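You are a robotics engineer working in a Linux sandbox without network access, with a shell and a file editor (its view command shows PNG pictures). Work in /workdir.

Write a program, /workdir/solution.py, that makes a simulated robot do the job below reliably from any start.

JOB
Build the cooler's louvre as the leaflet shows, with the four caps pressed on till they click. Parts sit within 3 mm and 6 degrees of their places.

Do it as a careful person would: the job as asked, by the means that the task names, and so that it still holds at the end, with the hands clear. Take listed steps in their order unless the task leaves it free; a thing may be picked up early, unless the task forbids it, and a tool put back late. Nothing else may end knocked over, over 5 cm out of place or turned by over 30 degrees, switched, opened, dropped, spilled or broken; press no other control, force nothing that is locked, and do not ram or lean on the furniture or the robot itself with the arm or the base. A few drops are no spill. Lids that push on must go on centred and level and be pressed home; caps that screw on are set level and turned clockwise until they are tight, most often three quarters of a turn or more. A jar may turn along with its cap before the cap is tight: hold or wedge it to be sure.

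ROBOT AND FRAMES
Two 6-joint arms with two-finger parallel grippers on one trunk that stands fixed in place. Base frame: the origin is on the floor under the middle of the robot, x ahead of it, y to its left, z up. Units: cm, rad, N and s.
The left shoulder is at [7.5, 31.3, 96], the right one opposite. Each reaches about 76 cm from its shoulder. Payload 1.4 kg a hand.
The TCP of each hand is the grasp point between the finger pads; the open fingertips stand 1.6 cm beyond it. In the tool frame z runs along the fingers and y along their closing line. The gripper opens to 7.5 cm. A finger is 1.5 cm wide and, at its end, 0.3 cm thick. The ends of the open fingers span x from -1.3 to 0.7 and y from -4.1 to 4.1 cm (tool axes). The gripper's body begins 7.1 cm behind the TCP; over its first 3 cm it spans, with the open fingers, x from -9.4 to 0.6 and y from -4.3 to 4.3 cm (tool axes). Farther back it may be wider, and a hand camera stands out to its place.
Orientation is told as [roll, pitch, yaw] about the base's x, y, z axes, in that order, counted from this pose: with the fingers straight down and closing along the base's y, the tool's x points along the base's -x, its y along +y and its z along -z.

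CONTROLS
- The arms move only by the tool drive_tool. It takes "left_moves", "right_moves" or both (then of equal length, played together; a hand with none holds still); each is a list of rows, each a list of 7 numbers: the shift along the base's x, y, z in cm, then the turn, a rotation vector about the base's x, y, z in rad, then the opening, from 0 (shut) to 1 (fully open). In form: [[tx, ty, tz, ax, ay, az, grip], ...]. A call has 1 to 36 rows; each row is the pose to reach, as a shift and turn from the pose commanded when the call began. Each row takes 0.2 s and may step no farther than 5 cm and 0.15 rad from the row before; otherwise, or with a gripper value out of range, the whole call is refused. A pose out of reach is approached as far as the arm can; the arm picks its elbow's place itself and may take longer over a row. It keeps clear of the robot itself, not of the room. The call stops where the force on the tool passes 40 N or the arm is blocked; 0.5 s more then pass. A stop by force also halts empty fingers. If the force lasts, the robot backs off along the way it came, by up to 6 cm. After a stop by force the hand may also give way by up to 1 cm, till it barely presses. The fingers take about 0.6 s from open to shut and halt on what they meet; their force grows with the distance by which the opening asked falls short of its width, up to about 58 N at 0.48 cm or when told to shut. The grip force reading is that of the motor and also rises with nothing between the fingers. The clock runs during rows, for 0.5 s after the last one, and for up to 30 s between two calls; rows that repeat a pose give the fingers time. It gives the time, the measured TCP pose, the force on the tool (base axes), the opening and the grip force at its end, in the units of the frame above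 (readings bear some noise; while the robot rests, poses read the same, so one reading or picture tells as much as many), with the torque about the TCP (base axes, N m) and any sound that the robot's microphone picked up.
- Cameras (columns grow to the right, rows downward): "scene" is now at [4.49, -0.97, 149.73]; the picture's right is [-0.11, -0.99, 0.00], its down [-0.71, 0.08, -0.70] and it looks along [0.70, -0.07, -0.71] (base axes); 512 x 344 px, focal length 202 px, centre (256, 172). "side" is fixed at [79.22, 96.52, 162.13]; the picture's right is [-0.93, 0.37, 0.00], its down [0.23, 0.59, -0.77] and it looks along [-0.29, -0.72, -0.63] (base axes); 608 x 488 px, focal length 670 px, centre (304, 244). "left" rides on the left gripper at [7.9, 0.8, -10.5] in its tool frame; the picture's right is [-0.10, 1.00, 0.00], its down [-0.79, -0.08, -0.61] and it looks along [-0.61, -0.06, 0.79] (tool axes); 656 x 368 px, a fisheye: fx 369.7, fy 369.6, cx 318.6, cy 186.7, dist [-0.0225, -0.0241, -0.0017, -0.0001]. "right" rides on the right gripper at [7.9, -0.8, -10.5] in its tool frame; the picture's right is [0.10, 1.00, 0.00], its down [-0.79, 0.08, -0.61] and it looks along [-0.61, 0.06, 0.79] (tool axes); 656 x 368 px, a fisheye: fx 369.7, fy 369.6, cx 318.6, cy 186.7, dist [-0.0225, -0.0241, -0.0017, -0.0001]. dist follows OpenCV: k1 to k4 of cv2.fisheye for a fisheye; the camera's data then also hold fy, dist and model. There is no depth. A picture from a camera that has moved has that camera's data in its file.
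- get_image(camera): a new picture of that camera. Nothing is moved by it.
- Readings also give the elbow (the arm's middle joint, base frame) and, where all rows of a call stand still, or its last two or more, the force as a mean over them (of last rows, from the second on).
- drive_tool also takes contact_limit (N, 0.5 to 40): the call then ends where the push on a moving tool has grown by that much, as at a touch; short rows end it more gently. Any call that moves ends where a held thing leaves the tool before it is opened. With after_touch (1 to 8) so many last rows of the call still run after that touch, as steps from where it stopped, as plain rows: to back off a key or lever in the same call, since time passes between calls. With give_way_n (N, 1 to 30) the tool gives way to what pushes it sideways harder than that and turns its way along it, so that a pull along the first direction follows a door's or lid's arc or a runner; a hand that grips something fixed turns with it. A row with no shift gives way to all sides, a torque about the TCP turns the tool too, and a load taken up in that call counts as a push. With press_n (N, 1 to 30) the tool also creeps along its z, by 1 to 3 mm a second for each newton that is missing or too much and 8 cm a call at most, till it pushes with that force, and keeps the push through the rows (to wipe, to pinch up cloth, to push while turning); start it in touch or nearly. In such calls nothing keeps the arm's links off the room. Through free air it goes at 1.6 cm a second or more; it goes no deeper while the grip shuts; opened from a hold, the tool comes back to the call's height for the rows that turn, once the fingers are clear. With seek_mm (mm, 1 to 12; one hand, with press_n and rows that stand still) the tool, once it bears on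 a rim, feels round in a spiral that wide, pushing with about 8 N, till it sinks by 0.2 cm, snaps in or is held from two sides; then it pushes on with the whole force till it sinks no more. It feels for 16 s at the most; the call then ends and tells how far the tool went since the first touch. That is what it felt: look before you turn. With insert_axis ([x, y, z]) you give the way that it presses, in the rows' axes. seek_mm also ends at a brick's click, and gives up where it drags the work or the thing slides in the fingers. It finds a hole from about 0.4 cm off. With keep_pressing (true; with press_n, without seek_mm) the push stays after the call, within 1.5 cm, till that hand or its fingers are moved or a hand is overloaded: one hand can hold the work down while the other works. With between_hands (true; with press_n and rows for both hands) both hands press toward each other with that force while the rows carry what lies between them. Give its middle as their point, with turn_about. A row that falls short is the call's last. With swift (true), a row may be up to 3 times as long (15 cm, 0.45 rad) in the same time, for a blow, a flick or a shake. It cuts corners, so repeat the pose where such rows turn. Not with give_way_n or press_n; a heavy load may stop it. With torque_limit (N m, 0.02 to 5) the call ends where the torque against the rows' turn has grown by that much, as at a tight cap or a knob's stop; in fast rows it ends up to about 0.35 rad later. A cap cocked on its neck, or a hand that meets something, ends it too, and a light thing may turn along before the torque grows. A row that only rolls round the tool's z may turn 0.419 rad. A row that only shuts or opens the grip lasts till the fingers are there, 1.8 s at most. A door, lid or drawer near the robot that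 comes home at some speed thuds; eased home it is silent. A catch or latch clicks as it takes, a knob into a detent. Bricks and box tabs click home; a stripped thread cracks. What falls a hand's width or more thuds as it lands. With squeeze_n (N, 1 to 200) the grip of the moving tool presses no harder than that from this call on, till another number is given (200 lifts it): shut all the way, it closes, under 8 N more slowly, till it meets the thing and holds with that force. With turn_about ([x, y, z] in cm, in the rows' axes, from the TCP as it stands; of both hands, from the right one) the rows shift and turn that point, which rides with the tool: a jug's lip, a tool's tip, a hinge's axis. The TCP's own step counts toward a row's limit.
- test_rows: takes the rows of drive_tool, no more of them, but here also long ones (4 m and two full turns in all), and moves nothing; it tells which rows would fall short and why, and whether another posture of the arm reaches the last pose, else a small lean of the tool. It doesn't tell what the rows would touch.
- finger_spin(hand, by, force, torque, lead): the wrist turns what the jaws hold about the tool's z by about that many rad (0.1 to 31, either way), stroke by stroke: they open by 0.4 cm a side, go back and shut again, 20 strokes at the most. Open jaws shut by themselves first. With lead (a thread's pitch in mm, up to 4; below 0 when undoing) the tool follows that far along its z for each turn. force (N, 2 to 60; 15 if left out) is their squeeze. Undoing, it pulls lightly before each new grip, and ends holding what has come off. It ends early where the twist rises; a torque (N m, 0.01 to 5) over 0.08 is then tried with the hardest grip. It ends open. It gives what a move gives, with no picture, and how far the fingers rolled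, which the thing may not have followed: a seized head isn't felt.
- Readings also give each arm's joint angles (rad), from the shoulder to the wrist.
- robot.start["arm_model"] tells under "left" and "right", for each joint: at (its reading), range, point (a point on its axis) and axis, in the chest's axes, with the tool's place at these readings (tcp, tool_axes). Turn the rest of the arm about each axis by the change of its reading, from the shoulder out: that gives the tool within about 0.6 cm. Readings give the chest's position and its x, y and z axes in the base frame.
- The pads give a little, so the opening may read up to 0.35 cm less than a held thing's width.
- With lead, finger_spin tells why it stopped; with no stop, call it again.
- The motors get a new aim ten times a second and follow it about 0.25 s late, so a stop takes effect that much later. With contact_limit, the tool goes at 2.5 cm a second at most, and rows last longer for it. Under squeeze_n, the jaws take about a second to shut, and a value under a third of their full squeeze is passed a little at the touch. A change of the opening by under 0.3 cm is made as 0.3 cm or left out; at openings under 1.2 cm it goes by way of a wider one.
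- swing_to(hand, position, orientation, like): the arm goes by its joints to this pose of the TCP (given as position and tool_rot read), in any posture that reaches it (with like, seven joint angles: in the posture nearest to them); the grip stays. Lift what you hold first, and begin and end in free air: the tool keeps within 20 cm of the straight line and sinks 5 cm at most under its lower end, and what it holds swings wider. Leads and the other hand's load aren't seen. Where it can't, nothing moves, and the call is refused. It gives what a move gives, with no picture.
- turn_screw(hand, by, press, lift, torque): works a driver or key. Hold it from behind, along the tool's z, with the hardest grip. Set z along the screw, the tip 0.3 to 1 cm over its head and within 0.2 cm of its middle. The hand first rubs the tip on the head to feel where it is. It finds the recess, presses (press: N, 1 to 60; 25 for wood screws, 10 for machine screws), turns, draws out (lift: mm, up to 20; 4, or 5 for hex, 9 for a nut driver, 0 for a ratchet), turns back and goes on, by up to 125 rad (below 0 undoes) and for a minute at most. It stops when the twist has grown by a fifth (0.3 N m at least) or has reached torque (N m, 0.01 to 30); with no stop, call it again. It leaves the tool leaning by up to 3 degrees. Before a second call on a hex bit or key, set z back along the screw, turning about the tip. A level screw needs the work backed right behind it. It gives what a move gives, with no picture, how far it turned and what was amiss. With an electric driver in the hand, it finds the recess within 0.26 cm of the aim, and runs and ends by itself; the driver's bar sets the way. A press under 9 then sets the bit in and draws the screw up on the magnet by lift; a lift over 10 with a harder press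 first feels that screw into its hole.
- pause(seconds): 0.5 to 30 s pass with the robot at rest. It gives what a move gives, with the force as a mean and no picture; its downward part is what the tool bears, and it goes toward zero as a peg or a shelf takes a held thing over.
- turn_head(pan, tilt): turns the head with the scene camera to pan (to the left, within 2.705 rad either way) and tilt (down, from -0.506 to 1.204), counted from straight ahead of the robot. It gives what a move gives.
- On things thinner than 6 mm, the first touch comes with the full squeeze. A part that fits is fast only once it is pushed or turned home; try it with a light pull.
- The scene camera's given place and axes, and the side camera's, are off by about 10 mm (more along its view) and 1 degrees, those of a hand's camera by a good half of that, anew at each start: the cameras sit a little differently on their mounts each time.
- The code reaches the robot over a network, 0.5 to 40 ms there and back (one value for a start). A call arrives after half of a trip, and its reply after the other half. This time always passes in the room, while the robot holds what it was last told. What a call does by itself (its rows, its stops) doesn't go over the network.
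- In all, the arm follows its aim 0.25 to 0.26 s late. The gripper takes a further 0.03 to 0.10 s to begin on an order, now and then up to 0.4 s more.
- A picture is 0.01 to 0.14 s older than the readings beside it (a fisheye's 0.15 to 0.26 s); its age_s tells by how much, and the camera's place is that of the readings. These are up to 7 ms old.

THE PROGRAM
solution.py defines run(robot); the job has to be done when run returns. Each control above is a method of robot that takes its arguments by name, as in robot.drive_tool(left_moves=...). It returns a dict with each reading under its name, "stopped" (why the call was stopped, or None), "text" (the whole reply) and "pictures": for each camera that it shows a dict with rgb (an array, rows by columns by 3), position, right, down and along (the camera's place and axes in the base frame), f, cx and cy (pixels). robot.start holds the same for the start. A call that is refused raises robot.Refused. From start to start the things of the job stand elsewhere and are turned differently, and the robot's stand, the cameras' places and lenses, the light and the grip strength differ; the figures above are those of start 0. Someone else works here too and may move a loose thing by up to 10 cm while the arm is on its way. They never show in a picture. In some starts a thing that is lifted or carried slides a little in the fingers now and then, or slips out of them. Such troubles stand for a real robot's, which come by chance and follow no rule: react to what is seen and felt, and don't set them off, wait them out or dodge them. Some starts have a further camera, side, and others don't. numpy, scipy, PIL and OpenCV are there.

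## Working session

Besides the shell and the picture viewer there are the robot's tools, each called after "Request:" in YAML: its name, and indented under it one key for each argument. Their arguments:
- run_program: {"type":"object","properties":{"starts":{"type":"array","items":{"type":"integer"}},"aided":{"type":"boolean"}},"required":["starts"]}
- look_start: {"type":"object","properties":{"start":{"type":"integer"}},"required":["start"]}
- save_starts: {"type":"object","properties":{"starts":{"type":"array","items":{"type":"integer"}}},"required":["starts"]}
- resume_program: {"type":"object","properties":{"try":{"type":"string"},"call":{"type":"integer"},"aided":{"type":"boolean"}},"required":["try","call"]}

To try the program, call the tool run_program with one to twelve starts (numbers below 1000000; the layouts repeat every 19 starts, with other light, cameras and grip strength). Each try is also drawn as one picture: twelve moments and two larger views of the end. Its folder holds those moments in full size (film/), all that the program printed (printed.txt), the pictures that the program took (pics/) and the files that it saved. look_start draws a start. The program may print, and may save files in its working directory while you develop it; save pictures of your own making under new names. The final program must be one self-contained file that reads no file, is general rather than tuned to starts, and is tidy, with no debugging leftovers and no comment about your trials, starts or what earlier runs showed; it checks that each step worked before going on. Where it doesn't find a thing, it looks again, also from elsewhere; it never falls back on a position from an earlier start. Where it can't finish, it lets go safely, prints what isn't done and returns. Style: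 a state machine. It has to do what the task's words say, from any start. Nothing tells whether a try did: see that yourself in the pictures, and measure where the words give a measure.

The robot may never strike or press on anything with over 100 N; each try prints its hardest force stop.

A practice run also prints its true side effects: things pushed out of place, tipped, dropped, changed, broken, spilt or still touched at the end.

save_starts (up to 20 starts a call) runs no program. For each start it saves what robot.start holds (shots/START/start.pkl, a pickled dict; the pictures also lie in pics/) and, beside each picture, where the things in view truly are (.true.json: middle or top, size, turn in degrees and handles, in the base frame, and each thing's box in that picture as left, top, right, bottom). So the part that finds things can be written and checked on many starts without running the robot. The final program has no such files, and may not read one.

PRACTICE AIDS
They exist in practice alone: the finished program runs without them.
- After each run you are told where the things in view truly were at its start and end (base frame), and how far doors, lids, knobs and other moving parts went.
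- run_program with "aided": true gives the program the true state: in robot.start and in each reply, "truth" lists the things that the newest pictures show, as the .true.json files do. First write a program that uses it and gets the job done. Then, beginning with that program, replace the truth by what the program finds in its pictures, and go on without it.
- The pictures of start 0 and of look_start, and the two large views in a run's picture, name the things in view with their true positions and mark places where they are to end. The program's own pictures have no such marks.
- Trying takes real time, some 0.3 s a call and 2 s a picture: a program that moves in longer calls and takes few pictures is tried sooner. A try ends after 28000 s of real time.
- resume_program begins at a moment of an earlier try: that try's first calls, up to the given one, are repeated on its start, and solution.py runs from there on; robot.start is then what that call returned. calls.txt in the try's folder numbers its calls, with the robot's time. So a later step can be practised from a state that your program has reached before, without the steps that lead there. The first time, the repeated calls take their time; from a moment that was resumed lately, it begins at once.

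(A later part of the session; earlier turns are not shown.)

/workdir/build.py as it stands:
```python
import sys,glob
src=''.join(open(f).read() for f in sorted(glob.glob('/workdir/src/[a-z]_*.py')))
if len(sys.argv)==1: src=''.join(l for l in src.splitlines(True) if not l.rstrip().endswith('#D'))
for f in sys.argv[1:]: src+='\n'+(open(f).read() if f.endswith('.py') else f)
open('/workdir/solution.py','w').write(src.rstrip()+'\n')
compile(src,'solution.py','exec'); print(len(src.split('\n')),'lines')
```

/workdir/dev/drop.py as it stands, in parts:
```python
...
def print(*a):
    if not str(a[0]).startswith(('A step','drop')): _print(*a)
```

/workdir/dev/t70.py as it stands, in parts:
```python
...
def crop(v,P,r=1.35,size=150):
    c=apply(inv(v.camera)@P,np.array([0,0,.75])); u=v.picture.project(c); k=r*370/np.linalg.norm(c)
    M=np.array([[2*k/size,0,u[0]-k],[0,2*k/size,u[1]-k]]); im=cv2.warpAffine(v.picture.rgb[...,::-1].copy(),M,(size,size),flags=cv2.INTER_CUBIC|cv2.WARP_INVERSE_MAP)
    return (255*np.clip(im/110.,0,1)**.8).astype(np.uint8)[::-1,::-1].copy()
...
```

```bash
cd /workdir && cat src/j_sweep.py; python3 build.py dev/rec.py; python3 - <<'E'
from PIL import Image
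import numpy as np
n=['038_left','045_left','050_left','061_left','071_left','076_left','082_left','086_left']
ims=[np.array(Image.open(f'runs/054_start210/pics/{c}.png').convert('RGB'))[::-1,::-1] for c in n]
Image.fromarray(np.vstack([np.hstack(ims[i:i+2]) for i in (0,2,4,6)])).save('/tmp/o.png')
E
```

```text
# ---------------------------------------------------------------- sweeping a cap to where it can be taken

RUN_IN, SKIM = 1.8, 0.35                # how far behind the cap a stroke begins, and how high over the table it goes


def plough(heading, slope, roll):
    """The pose of a sloping strip whose low end touches a cap at the origin to push it along x, and the width that pushes."""
    rot = about(2, heading * DEG) @ about(1, slope * DEG) @ about(0, roll * DEG)
    edges = grid(np.arange(13, 8, -0.1), [-0.7, 0.7], [0, 1]) @ rot.T
    floor = edges[:, 2].min() - SKIM
    low = edges[edges[:, 2] < floor + 1.5]
    return pose((-0.8 - low[:, 0].max(), -low[:, 1].mean(), -floor), rot), np.ptp(low[:, 1])


PLOUGHS, PLOUGH_WIDTHS = map(np.array, zip(*(
    (T @ end, width)
    for angles in (*grid([90, -90], [20, 30, 45, 60, 75], range(0, 360, 90)), *grid([0], [20, 35, 50, 70], [0, 180]))
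    for T, width in [plough(*angles)] for end in turns(2))))
STRIP_BALLS = grid(span(13, 0.5), [-0.7, 0.7], [0, 1], [0])


def taking_cost(world, cap, T):
    """How hard it is for the better hand to take a cap that stands at T."""
    grips = [grip for grip in HANDLING[CAP].grips if not grip.lean][3::2]
    return min(grip.cost + stance(world, hand, CAP, T, grip, [cap])[0] for grip in grips for hand in world.hands)


def lanes(world, cap):
    """Straight free ways along which a cap gets to a better place: cost, start (with x along the way) and length."""
    found, wanted = [], min(elbow_room(world, CAP, cap.T, [cap]) - 0.15, 1.0)
    for heading in yaw_of(world.frame.T) + np.arange(24) * 15 * DEG:
        start, ways = level(cap.T[:3, 3], heading), []
        for length in np.arange(1.5, 20, 1.5):
            T = shifted(cap.T, length * start[:3, 0])
            if elbow_room(world, CAP, T, [cap]) < wanted or ways and min(ways)[0] < 1.3 + length / 10:
                break
            ways += [(taking_cost(world, cap, T) + length / 10, length)] * int(length > 2)
        found += [(cost, start, length) for cost, length in sorted(ways)[:2] if cost - length / 10 < EASY + 1]
    return sorted(found, key=lambda lane: lane[0])


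class Stroke:
    """A strip, in the pose `plough` on a lane, pushes a cap along it by `length`; `hold` numbers the grip."""

    def __init__(self, cost, cap, lane, length, plough, hold):
        self.cost, self.cap, self.lane, self.length, self.plough, self.hold = cost, cap, lane, length, plough, hold


def best_stroke(world, hand, strip, cap, lanes, holds, costs):
    """The best stroke along one of the lanes, with the tool at one of the poses `holds` in the strip's axes."""
    best, able, balls = None, np.nonzero(np.isfinite(costs))[0], hand_balls(hand, 1.7)
    for cost, lane, length in lanes * bool(len(able)):
        steps = np.linspace(-RUN_IN, length, int(length / 1.5) + 3)
        strips = np.array([lane @ pose(step * EX) for step in steps])[:, None] @ PLOUGHS
        free = clearance(world, strips, STRIP_BALLS, [strip, cap], FAR).min(0)
        tools = strips[:, :, None] @ holds[able]
        joints, room = hand.joints_for(np.array([shifted(tools[k], rise * EZ) for k in (0, -1) for rise in (0, LIFT)]))
        total = (3 * ramp(room, 4.0, 1.0) ** 2 + 0.3 * (joints[..., 4:] ** 2).sum(-1)).max(0) + cost + costs[able]
        total += np.linalg.norm(tools[0, ..., :3, 3] - cap.T[:3, 3], axis=-1) / 12
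        total += (3 / PLOUGH_WIDTHS + 3 * ramp(free, 1.5, 0.3) ** 2)[:, None]
        total[(room.min(0) < 1.0) | (free < 0.3)[:, None]] = np.inf
        for n, k in np.transpose(np.unravel_index(np.argsort(total, axis=None)[:25], total.shape)):
            if total[n, k] >= (best.cost if best else np.inf):
                break
            apart = clearance(world, tools[:, n, k], balls, [strip]).min()
            if apart > 0.8:
                cramped = 3 * ramp(apart, 2.5, 0.8) ** 2
                best = cheapest([best, Stroke(total[n, k] + cramped, cap, lane, length, PLOUGHS[n], able[k])])
    return best


2719 lines
```

View /tmp/o.png

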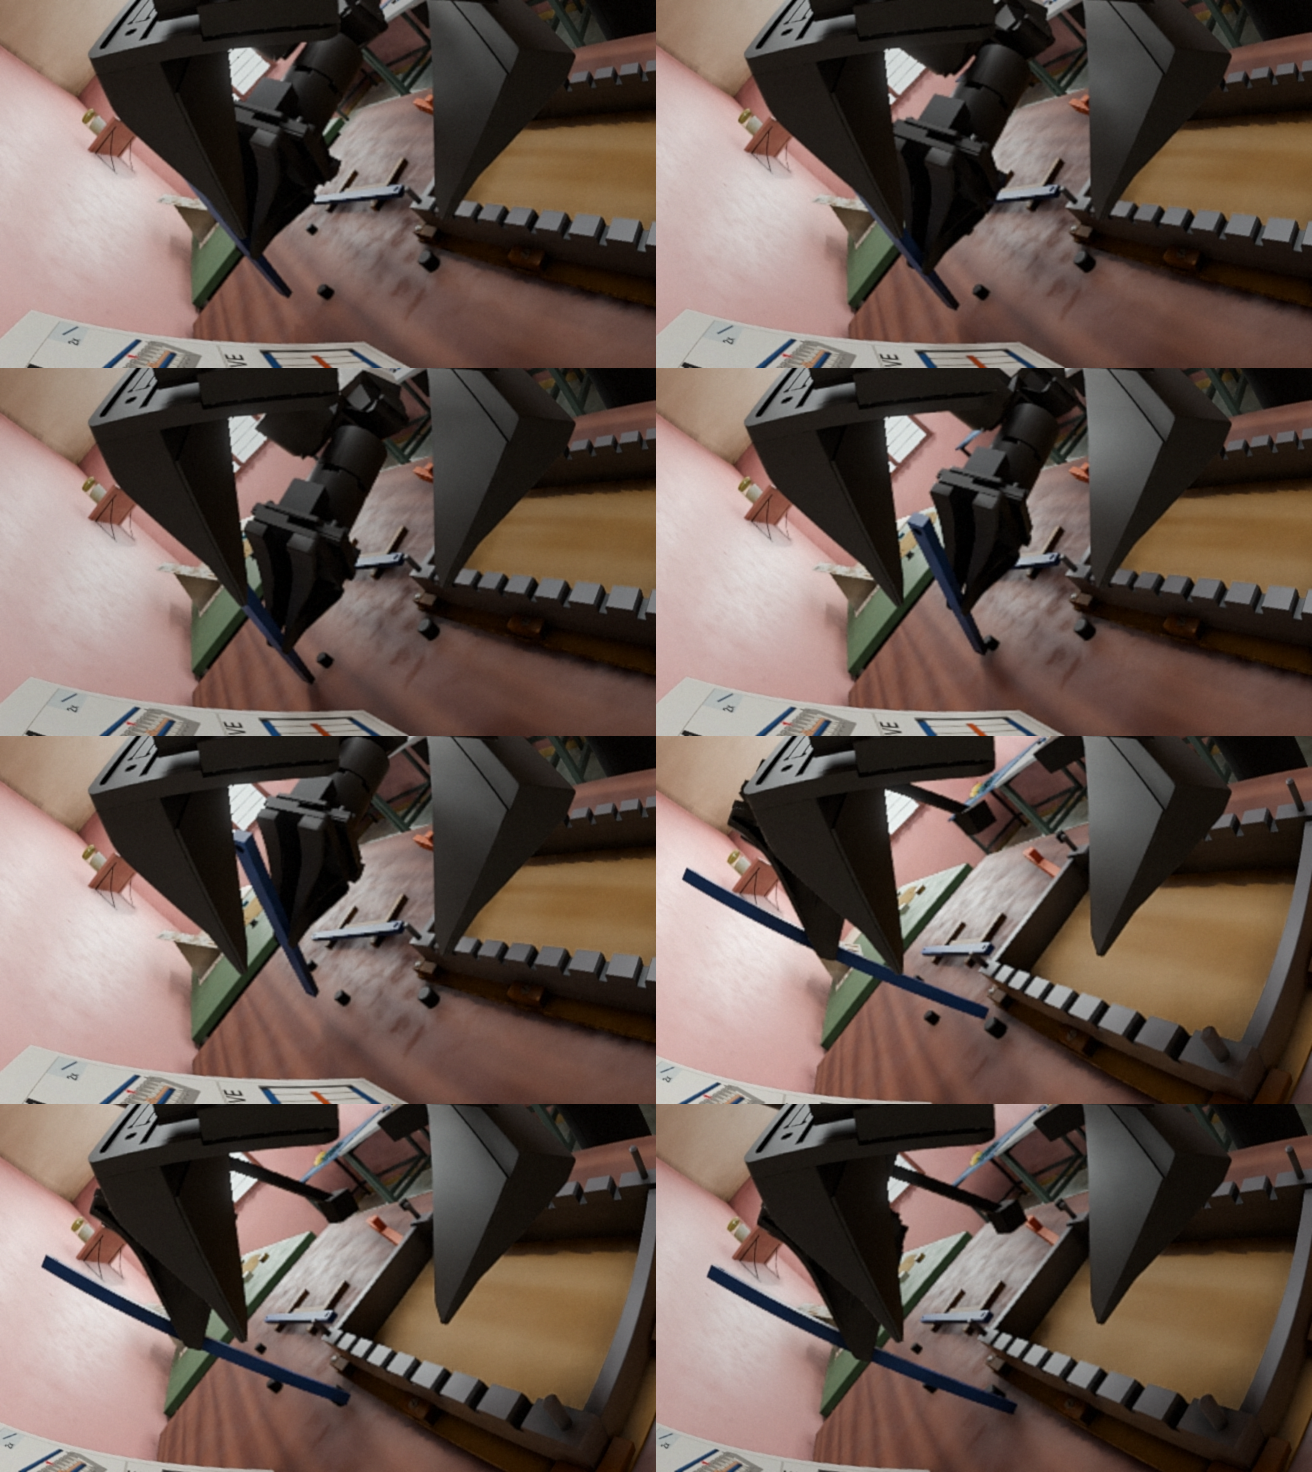

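Request:
run_program:
  starts: [210,216]

```text
start 210: the program ran to its end; ended at 1196 s after 568 calls; force stops 0; side effects: none; picture: runs/055_start210/film.png
truly, at the start (base frame, cm): vane middle [45.8, 55.8, 76.9], turned -88.0 degrees; vane middle [45.9, 53.0, 76.9], turned -88.0 degrees; vane middle [46.0, 50.2, 76.9], turned -88.0 degrees; vane middle [46.1, 47.4, 76.9], turned -88.0 degrees; vane middle [46.2, 44.6, 76.9], turned -88.0 degrees; vane middle [46.3, 41.9, 76.9], turned -88.0 degrees; vane middle [46.4, 39.1, 76.9], turned -88.0 degrees; vane middle [46.5, 36.3, 76.9], turned -88.0 degrees; link bar middle [44.0, -16.2, 76.7], turned -107.0 degrees; keeper strip middle [56.6, -23.9, 76.3], turned -76.0 degrees; keeper strip middle [61.9, -22.6, 76.3], turned -76.0 degrees; press cap middle [37.3, -19.5, 75.4], turned -93.0 degrees; press cap middle [74.3, -11.1, 75.4], turned -155.0 degrees; press cap middle [69.4, -29.4, 75.4], turned -170.0 degrees; vane stand middle [46.1, 46.0, 75.4], turned -88.0 degrees; strip rest middle [59.3, -23.2, 75.2], turned -76.0 degrees
truly, at the end (base frame, cm): vane middle [51.5, 21.2, 77.7], turned -85.0 degrees; vane middle [51.7, 18.4, 77.7], turned -85.0 degrees; vane middle [52.0, 15.6, 77.7], turned -85.0 degrees; vane middle [52.2, 12.8, 77.7], turned -85.0 degrees; vane middle [52.4, 10.0, 77.7], turned -85.0 degrees; vane middle [52.7, 7.2, 77.7], turned -85.0 degrees; vane middle [52.9, 4.4, 77.7], turned -85.0 degrees; vane middle [53.2, 1.6, 77.7], turned -85.0 degrees; link bar middle [52.3, 11.4, 79.1], turned -85.0 degrees; keeper strip middle [44.8, 10.7, 79.7], turned 95.0 degrees; keeper strip middle [59.8, 11.9, 79.7], turned -85.0 degrees; press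 cap middle [58.9, 24.2, 81.0], turned -36.0 degrees; press cap middle [43.9, 22.9, 81.0], turned -128.0 degrees; press cap middle [60.8, -0.2, 81.0], turned -146.0 degrees; press cap middle [45.9, -1.4, 81.0], turned 65.0 degrees; vane stand middle [46.1, 45.4, 75.4], turned -87.0 degrees
The louvre is built.

start 216: the program ran to its end; ended at 1756 s after 663 calls; force stops 0; side effects: none; picture: runs/055_start216/film.png
truly, at the start (base frame, cm): vane middle [56.7, 39.5, 77.3], turned -98.0 degrees; vane middle [56.3, 36.7, 77.3], turned -98.0 degrees; vane middle [56.0, 34.0, 77.3], turned -98.0 degrees; vane middle [55.6, 31.2, 77.3], turned -98.0 degrees; vane middle [55.2, 28.4, 77.3], turned -98.0 degrees; vane middle [54.8, 25.7, 77.3], turned -98.0 degrees; vane middle [54.4, 22.9, 77.3], turned -98.0 degrees; vane middle [54.0, 20.1, 77.3], turned -98.0 degrees; link bar middle [41.2, -32.6, 77.1], turned -97.0 degrees; keeper strip middle [49.8, -36.6, 76.7], turned -71.0 degrees; keeper strip middle [54.9, -34.8, 76.7], turned -71.0 degrees; press cap middle [68.9, -35.4, 75.8], turned -121.0 degrees; press cap middle [61.3, -51.8, 75.8], turned 52.0 degrees; press cap middle [78.4, -43.4, 75.8], turned -166.0 degrees; strip rest middle [52.3, -35.7, 75.6], turned -71.0 degrees; vane stand middle [55.4, 29.8, 75.7], turned -98.0 degrees
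truly, at the end (base frame, cm): vane middle [57.7, 7.0, 78.0], turned -92.0 degrees; vane middle [57.6, 4.2, 78.0], turned -92.0 degrees; vane middle [57.4, 1.4, 78.0], turned -92.0 degrees; vane middle [57.3, -1.4, 78.0], turned -92.0 degrees; vane middle [57.2, -4.2, 78.0], turned -92.0 degrees; vane middle [57.0, -9.8, 78.0], turned -92.0 degrees; vane middle [56.9, -12.6, 78.0], turned -92.0 degrees; vane middle [57.1, -7.0, 78.0], turned -92.0 degrees; link bar middle [57.3, -2.8, 79.4], turned -92.0 degrees; keeper strip middle [64.8, -3.1, 80.1], turned -92.0 degrees; keeper strip middle [49.9, -2.6, 80.1], turned 88.0 degrees; press cap middle [65.3, 9.2, 81.4], turned -70.0 degrees; press cap middle [50.3, 9.7, 81.4], turned 121.0 degrees; press cap middle [49.5, -14.7, 81.4], turned -127.0 degrees; strip rest middle [52.3, -35.7, 75.6], turned -71.0 degrees; vane stand middle [55.4, 29.6, 75.7], turned -97.0 degrees
A step failed: the cap does not show under the hand.
A step failed: the cap is not where it was.
No cap that a hand can bring to its seat was found.
Not done: 1 x cap
```

```bash
cd /workdir; awk -F'[][]' '$2<=150' runs/055_start210/notes.txt | grep -E "found|MOVE|STROKE|sweep cap|TROUBLE" | cut -c1-220; echo; grep -E "found|MOVE (cap|keeper)|STROKE|sweep cap|TROUBLE|search" runs/055_start216/notes.txt | cut -c1-220; sed -n 60,112p runs/054_start210/calls.txt | awk '{printf "%s:%s ", $1, substr($4,1,1)}'
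```

```text
[18] found [8, 2, 1, 4] [ 72.31 -28.28]q0.94/248 c0.98 [76.25 -9.73]q0.93/244 c0.95 [ 39.44 -19.89]q0.88/175 c0.94 [65.93  2.51]q0.85/154 c0.91
[18] MOVE keeper strip right 6.14 lean 0 tilt -10.00 [ 59.09 -23.33] [ 59.09 -23.33] False
[25] STROKE inf [76.25 -9.73] 4.67 -142.57 6.00 45.00
[29] sweep cap [ 0.27 -0.36  0.  ] True tip [-1.06  0.16  3.42] True [-0.5 -0.2  0.7]
[34] sweep cap [ 0.29 -0.36  0.  ] True tip [-1.57 -0.32  1.72] True [-1.   0.3  0.3]
[39] sweep cap [ 0.31 -0.39  0.  ] True tip [-1.61 -0.47  0.33] True [ 0.5 -0.6 -1.2]
[48] sweep cap [ 2.64 -0.48  0.  ] True tip [ 2.7  -0.62 -0.05] True [ 1.   0.8 -1.3]
[54] sweep cap [ 5.1  -0.25  0.  ] True tip [ 5.1  -0.52 -0.11] True [-0.5  1.1 -1.6]
[58] sweep cap [ 6.03 -0.13  0.  ] True tip [ 6.05 -0.23 -0.05] True [ 0.   0.6 -0.3]
[62] sweep cap [ 6.02 -0.14  0.  ] True tip [ 5.8  -0.03  3.32] True [ 0.1 -0.8 -1.6]
[80] MOVE keeper strip right 7.53 lean 0 tilt -0.00 [ 59.11 -23.3 ] [ 59.11 -23.3 ] False
[87] STROKE inf [65.93  2.51] 6.12 -82.57 6.00 75.00
[92] sweep cap [-0.07  0.01  0.  ] True tip [-1.59  0.    4.14] True [ 1.5  1.5 -0.1]
[98] sweep cap [-0.07  0.01  0.  ] False tip [-1.78 -0.07  1.35] True [ 1.7  1.4 -0.2]
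[102] sweep cap [-0.11  0.01  0.  ] True tip [-2.31  0.05  0.2 ] True [0.5 0.1 0.6]
[111] sweep cap [2.39 0.01 0.  ] False tip [ 2.24 -0.06 -0.05] True [ 0.8  1.9 -0.9]
[117] sweep cap [4.89 0.01 0.  ] False tip [4.84 0.1  0.16] True [ 1.4  1.4 -0.3]
[121] sweep cap [6.   0.01 0.  ] False tip [ 5.9  -0.11 -0.12] True [ 1.6 -0.4 -1.4]
[125] sweep cap [5.93 0.08 0.  ] True tip [ 6.2  -0.55  2.67] True [ 2.9  1.  -0.3]
[141] MOVE vane left 0.56 lean 0 tilt 25.00 [45.89 36.25] [54.4   2.07] True

[18] found [8, 2, 1, 3] [ 65.14 -36.18]q0.96/254 c0.94 [ 74.14 -44.54]q0.95/247 c0.92 [ 56.73 -52.22]q0.86/240 c0.78
[32] found [8, 2, 1, 4] [ 65.14 -36.18]q0.96/254 c0.94 [ 74.14 -44.54]q0.95/247 c0.92 [ 56.73 -52.22]q0.86/240 c0.78 [ 64.77 -14.53]q0.89/121 c1.00
[32] MOVE keeper strip right 5.89 lean 0 tilt -0.00 [ 45.86 -36.44] [ 45.86 -36.44] False
[41] STROKE inf [ 74.14 -44.54] 5.24 145.64 7.50 60.00
[45] sweep cap [ 0.03 -0.08  0.  ] True tip [-1.28  0.03  3.98] True [1.7 0.2 0.4]
[51] sweep cap [ 0.01 -0.14  0.  ] True tip [-1.69 -0.2   1.86] True [-0.5 -0.4  0.2]
[56] sweep cap [ 0.01 -0.15  0.  ] True tip [-1.78 -0.17  0.05] True [-1.2  1.  -0.2]
[65] sweep cap [ 2.7  -0.12  0.  ] True tip [ 2.66 -0.09  0.  ] True [ 1.2 -0.3 -1.1]
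[71] sweep cap [ 5.36 -0.15  0.  ] True tip [ 5.4  -0.15 -0.16] True [ 0.4 -0.2 -0.8]
[77] sweep cap [ 7.43 -0.24  0.  ] True tip [ 7.44 -0.07  0.13] True [ 0.7  0.2 -1.5]
[81] sweep cap [ 7.38 -0.2   0.  ] True tip [ 6.98 -0.22  3.49] True [ 1.3 -0.4 -1.5]
[382] MOVE keeper strip right 4.95 lean 35 tilt -0.00 [ 45.83 -36.42] [62.51 -3.61] True
[433] MOVE keeper strip right 2.04 lean 0 tilt 30.00 [ 51.03 -34.93] [47.55 -2.47] True
[468] MOVE cap right 1.10 lean 0 tilt 35.00 [ 56.73 -52.22] [48.48  9.69] True
[502] MOVE cap right 4.94 lean 0 tilt 40.00 [ 65.14 -36.18] [ 38. -14.] False
[531] MOVE cap left 1.37 lean 0 tilt 45.00 [ 38.15 -13.95] [63.44  8.55] True
[535] TROUBLE the cap does not show under the hand
[537] MOVE cap left 1.46 lean 0 tilt 48.00 [ 38.15 -13.95] [63.44  8.55] True
[540] TROUBLE the cap is not where it was
[542] STATE search
[560] found [8, 2, 1, 4] [ 68.16 -40.2 ]q0.95/247 c0.92 [48.48  9.69]q0.86/240 c0.78 [ 64.77 -14.53]q0.89/121 c1.00 [38.77 -7.03]q0.91/269 c0.96
[560] MOVE cap right 1.09 lean 0 tilt 20.00 [38.77 -7.03] [39.5 -4. ] False
[594] MOVE cap left 1.46 lean 0 tilt 48.00 [39.69 -4.  ] [63.44  8.55] True
[631] MOVE cap right 1.54 lean 0 tilt 48.00 [ 68.16 -40.2 ] [ 46.63 -14.64] True
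60:d 61:g 62:g 63:d 64:d 65:d 66:g 67:g 68:d 69:d 70:g 71:g 72:d 73:d 74:d 75:d 76:d 77:d 78:d 79:g 80:g 81:d 82:d 83:g 84:g 85:d 86:d 87:g 88:g 89:d 90:g 91:g 92:d 93:d 94:d 95:g 96:g 97:d 98:d 99:g 100:g 101:d 102:g 103:d 104:d 105:g 106:d 107:d 108:d 109:d 110:d 111:g 112:g 
```

```bash
cd /workdir && ls runs/054_start210/pics/*.png | xargs -n1 basename | sed -n 30,48p | tr '\n' ' '; python3 - <<'E'
from PIL import Image
import numpy as np,glob
L=sorted(glob.glob('runs/054_start210/pics/*_left.png')); L=[f for f in L if int(f.split('/')[-1][:3])>=82][:8]
ims=[np.array(Image.open(f).convert('RGB').rotate(180).crop((200,180,460,368)).resize((650,470),Image.BICUBIC)) for f in L[:6]]
print(L)
Image.fromarray((255*(np.vstack([np.hstack(ims[i:i+2]) for i in (0,2,4)])/255)**.7).astype(np.uint8)).save('/tmp/o.png')
E
```

```text
082_left.png 085_right.png 086_left.png 095_right.png 096_left.png 100_right.png 101_left.png 105_right.png 106_left.png 108_right.png 109_left.png 114_right.png 115_left.png 118_right.png 119_left.png 122_left.png 125_left.png 132_left.png 133_right.png ['runs/054_start210/pics/082_left.png', 'runs/054_start210/pics/086_left.png', 'runs/054_start210/pics/096_left.png', 'runs/054_start210/pics/101_left.png', 'runs/054_start210/pics/106_left.png', 'runs/054_start210/pics/109_left.png', 'runs/054_start210/pics/115_left.png', 'runs/054_start210/pics/119_left.png']
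```

View /tmp/o.png

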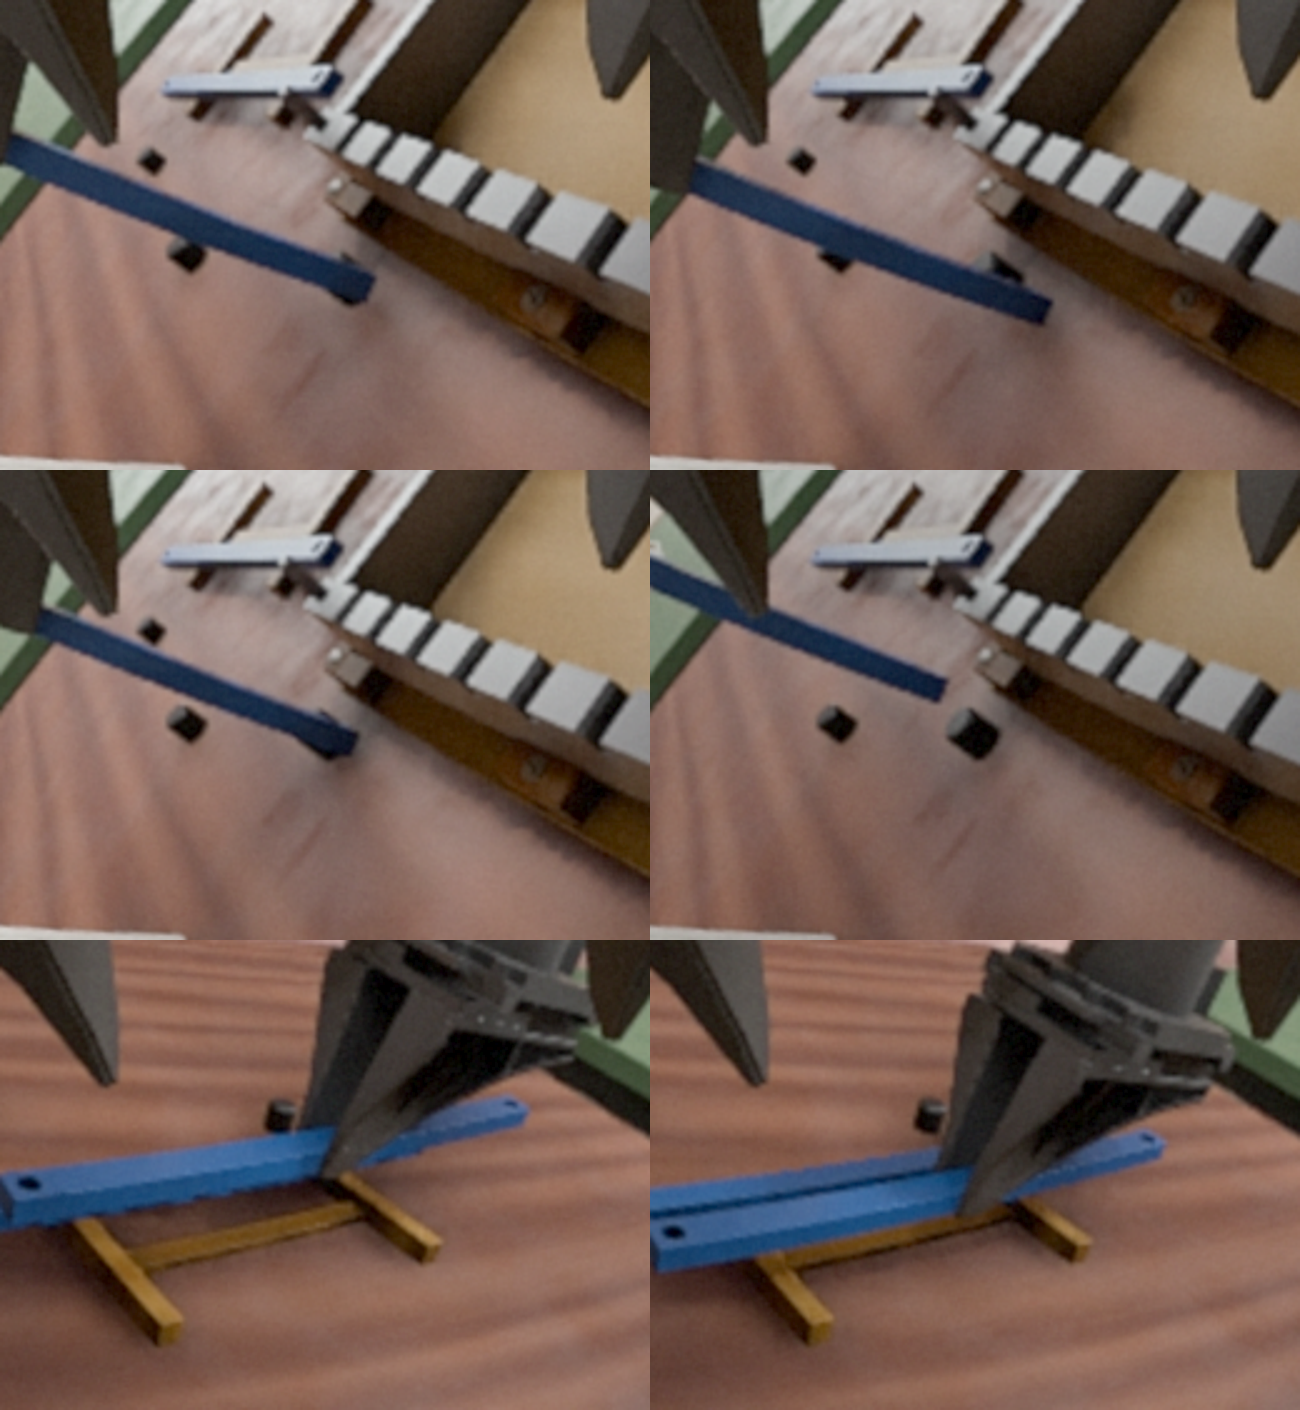

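```bash
cd /workdir/dev && cat dry.py; cat > t88.py <<'E'
from dry import *
import time
J=jobs('055_start216') if 'jobs' in globals() else None
E
grep -n "def " data.py
```

```text
"""the world after a run's survey, by replay (cached in /workdir/keep)"""
from off import *
import os,time
KINDS=(FRAME,VANE,LINK_BAR,STRIP,CAP,STAND,REST,LOUVRE)
class P(pickle.Pickler):
    def persistent_id(s,o): return o.name if isinstance(o,Kind) else None
class U(pickle.Unpickler):
    def persistent_load(s,n): return {k.name:k for k in KINDS}[n]
class Replay:
    class Refused(Exception): pass
    def __init__(s,run): s.L=calls(f'/workdir/runs/{run}'); s.start=s.L[0][2]; s.n=0
    def call(s,**kw): s.n+=1; return s.L[s.n][2]
    drive_tool=get_image=call
def surveyed(run):
    J=Job(Replay(run)); J.survey(); W=J.world
    for h in W.hands: h.robot=h.reply=None; h.first_view.picture._responses={}; h.first_view.picture._likeness={}
    with open(f"/workdir/keep/L{int(run.split('start')[1])%19}.pkl",'wb') as f: P(f).dump(W)
    return W
def layout(k): return U(open(f'/workdir/keep/L{k}.pkl','rb')).load()
def job(W):
    J=Job.__new__(Job); J.world=W; J.shunned=[]; J.seats=seats(W); J.move=None; J.troubles=J.strokes=J.searches=0; return J
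def job_at(run,n=10**9,name='choose'):
    import io,core
    kept,jobs=pickle.load(open(f'/workdir/runs/{run}/jobs.pkl','rb')); K={k.name:k for k in KINDS}
    class V(pickle.Unpickler):
        def persistent_load(s,p):
            if p[0]=='kind': return K[p[1]]
            if p[0]=='grip': return HANDLING[K[p[1]]].grips[p[2]]
            if p[0]=='class': return getattr(core,p[1])
            if p[0]=='bench': b=Bench.__new__(Bench); b.__dict__.update(kept[p[1]]); return b
    J=V(io.BytesIO(jobs[max(k for k in jobs if k[1]==name and k[0]<=n)])).load()
    for h,g in zip(J.world.hands,layout(0).hands): h.first_view=g.first_view
    return J
def old_job(run,n):
    W,V,_=snapshot(run,n); R=Job(Replay(run)); R.survey(); W.bench=R.world.bench; J=job(W); J.seats=R.seats
    for t in W.things:
        if t.seated: t.place=min((s for s in J.seats if s.kind is t.kind),key=lambda s:np.linalg.norm((s.T-t.T)[:3,3]))
    return J
if __name__=='__main__':
  for a in sys.argv[1:]:
    W=surveyed(a) if 'start' in a else layout(a); t0=time.time(); J=job(W); out=[]
    for k in range(30):
        if J.choose()!=J.take: break
        m=J.move; out.append(f"{m.thing.kind.name[0]}{m.hand.side[0].upper()}{m.cost:.1f}"+(f"/{m.grip.lean}" if m.grip.lean else '')+('' if m.place.seat else f"({m.thing.T[0,3]:.0f},{m.thing.T[1,3]:.0f})>"))
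        m.thing.T=m.place.T; m.thing.place=m.place
    print(a,len(W.all(CAP)),*out,'LEFT',len(J.empty_seats()),round(time.time()-t0),flush=True)
2:def load(run):
10:def survey(s): return glob.glob(f'/workdir/runs/00[56]_start{s}')[0]
11:def truth(s):
20:def calls(run):
```

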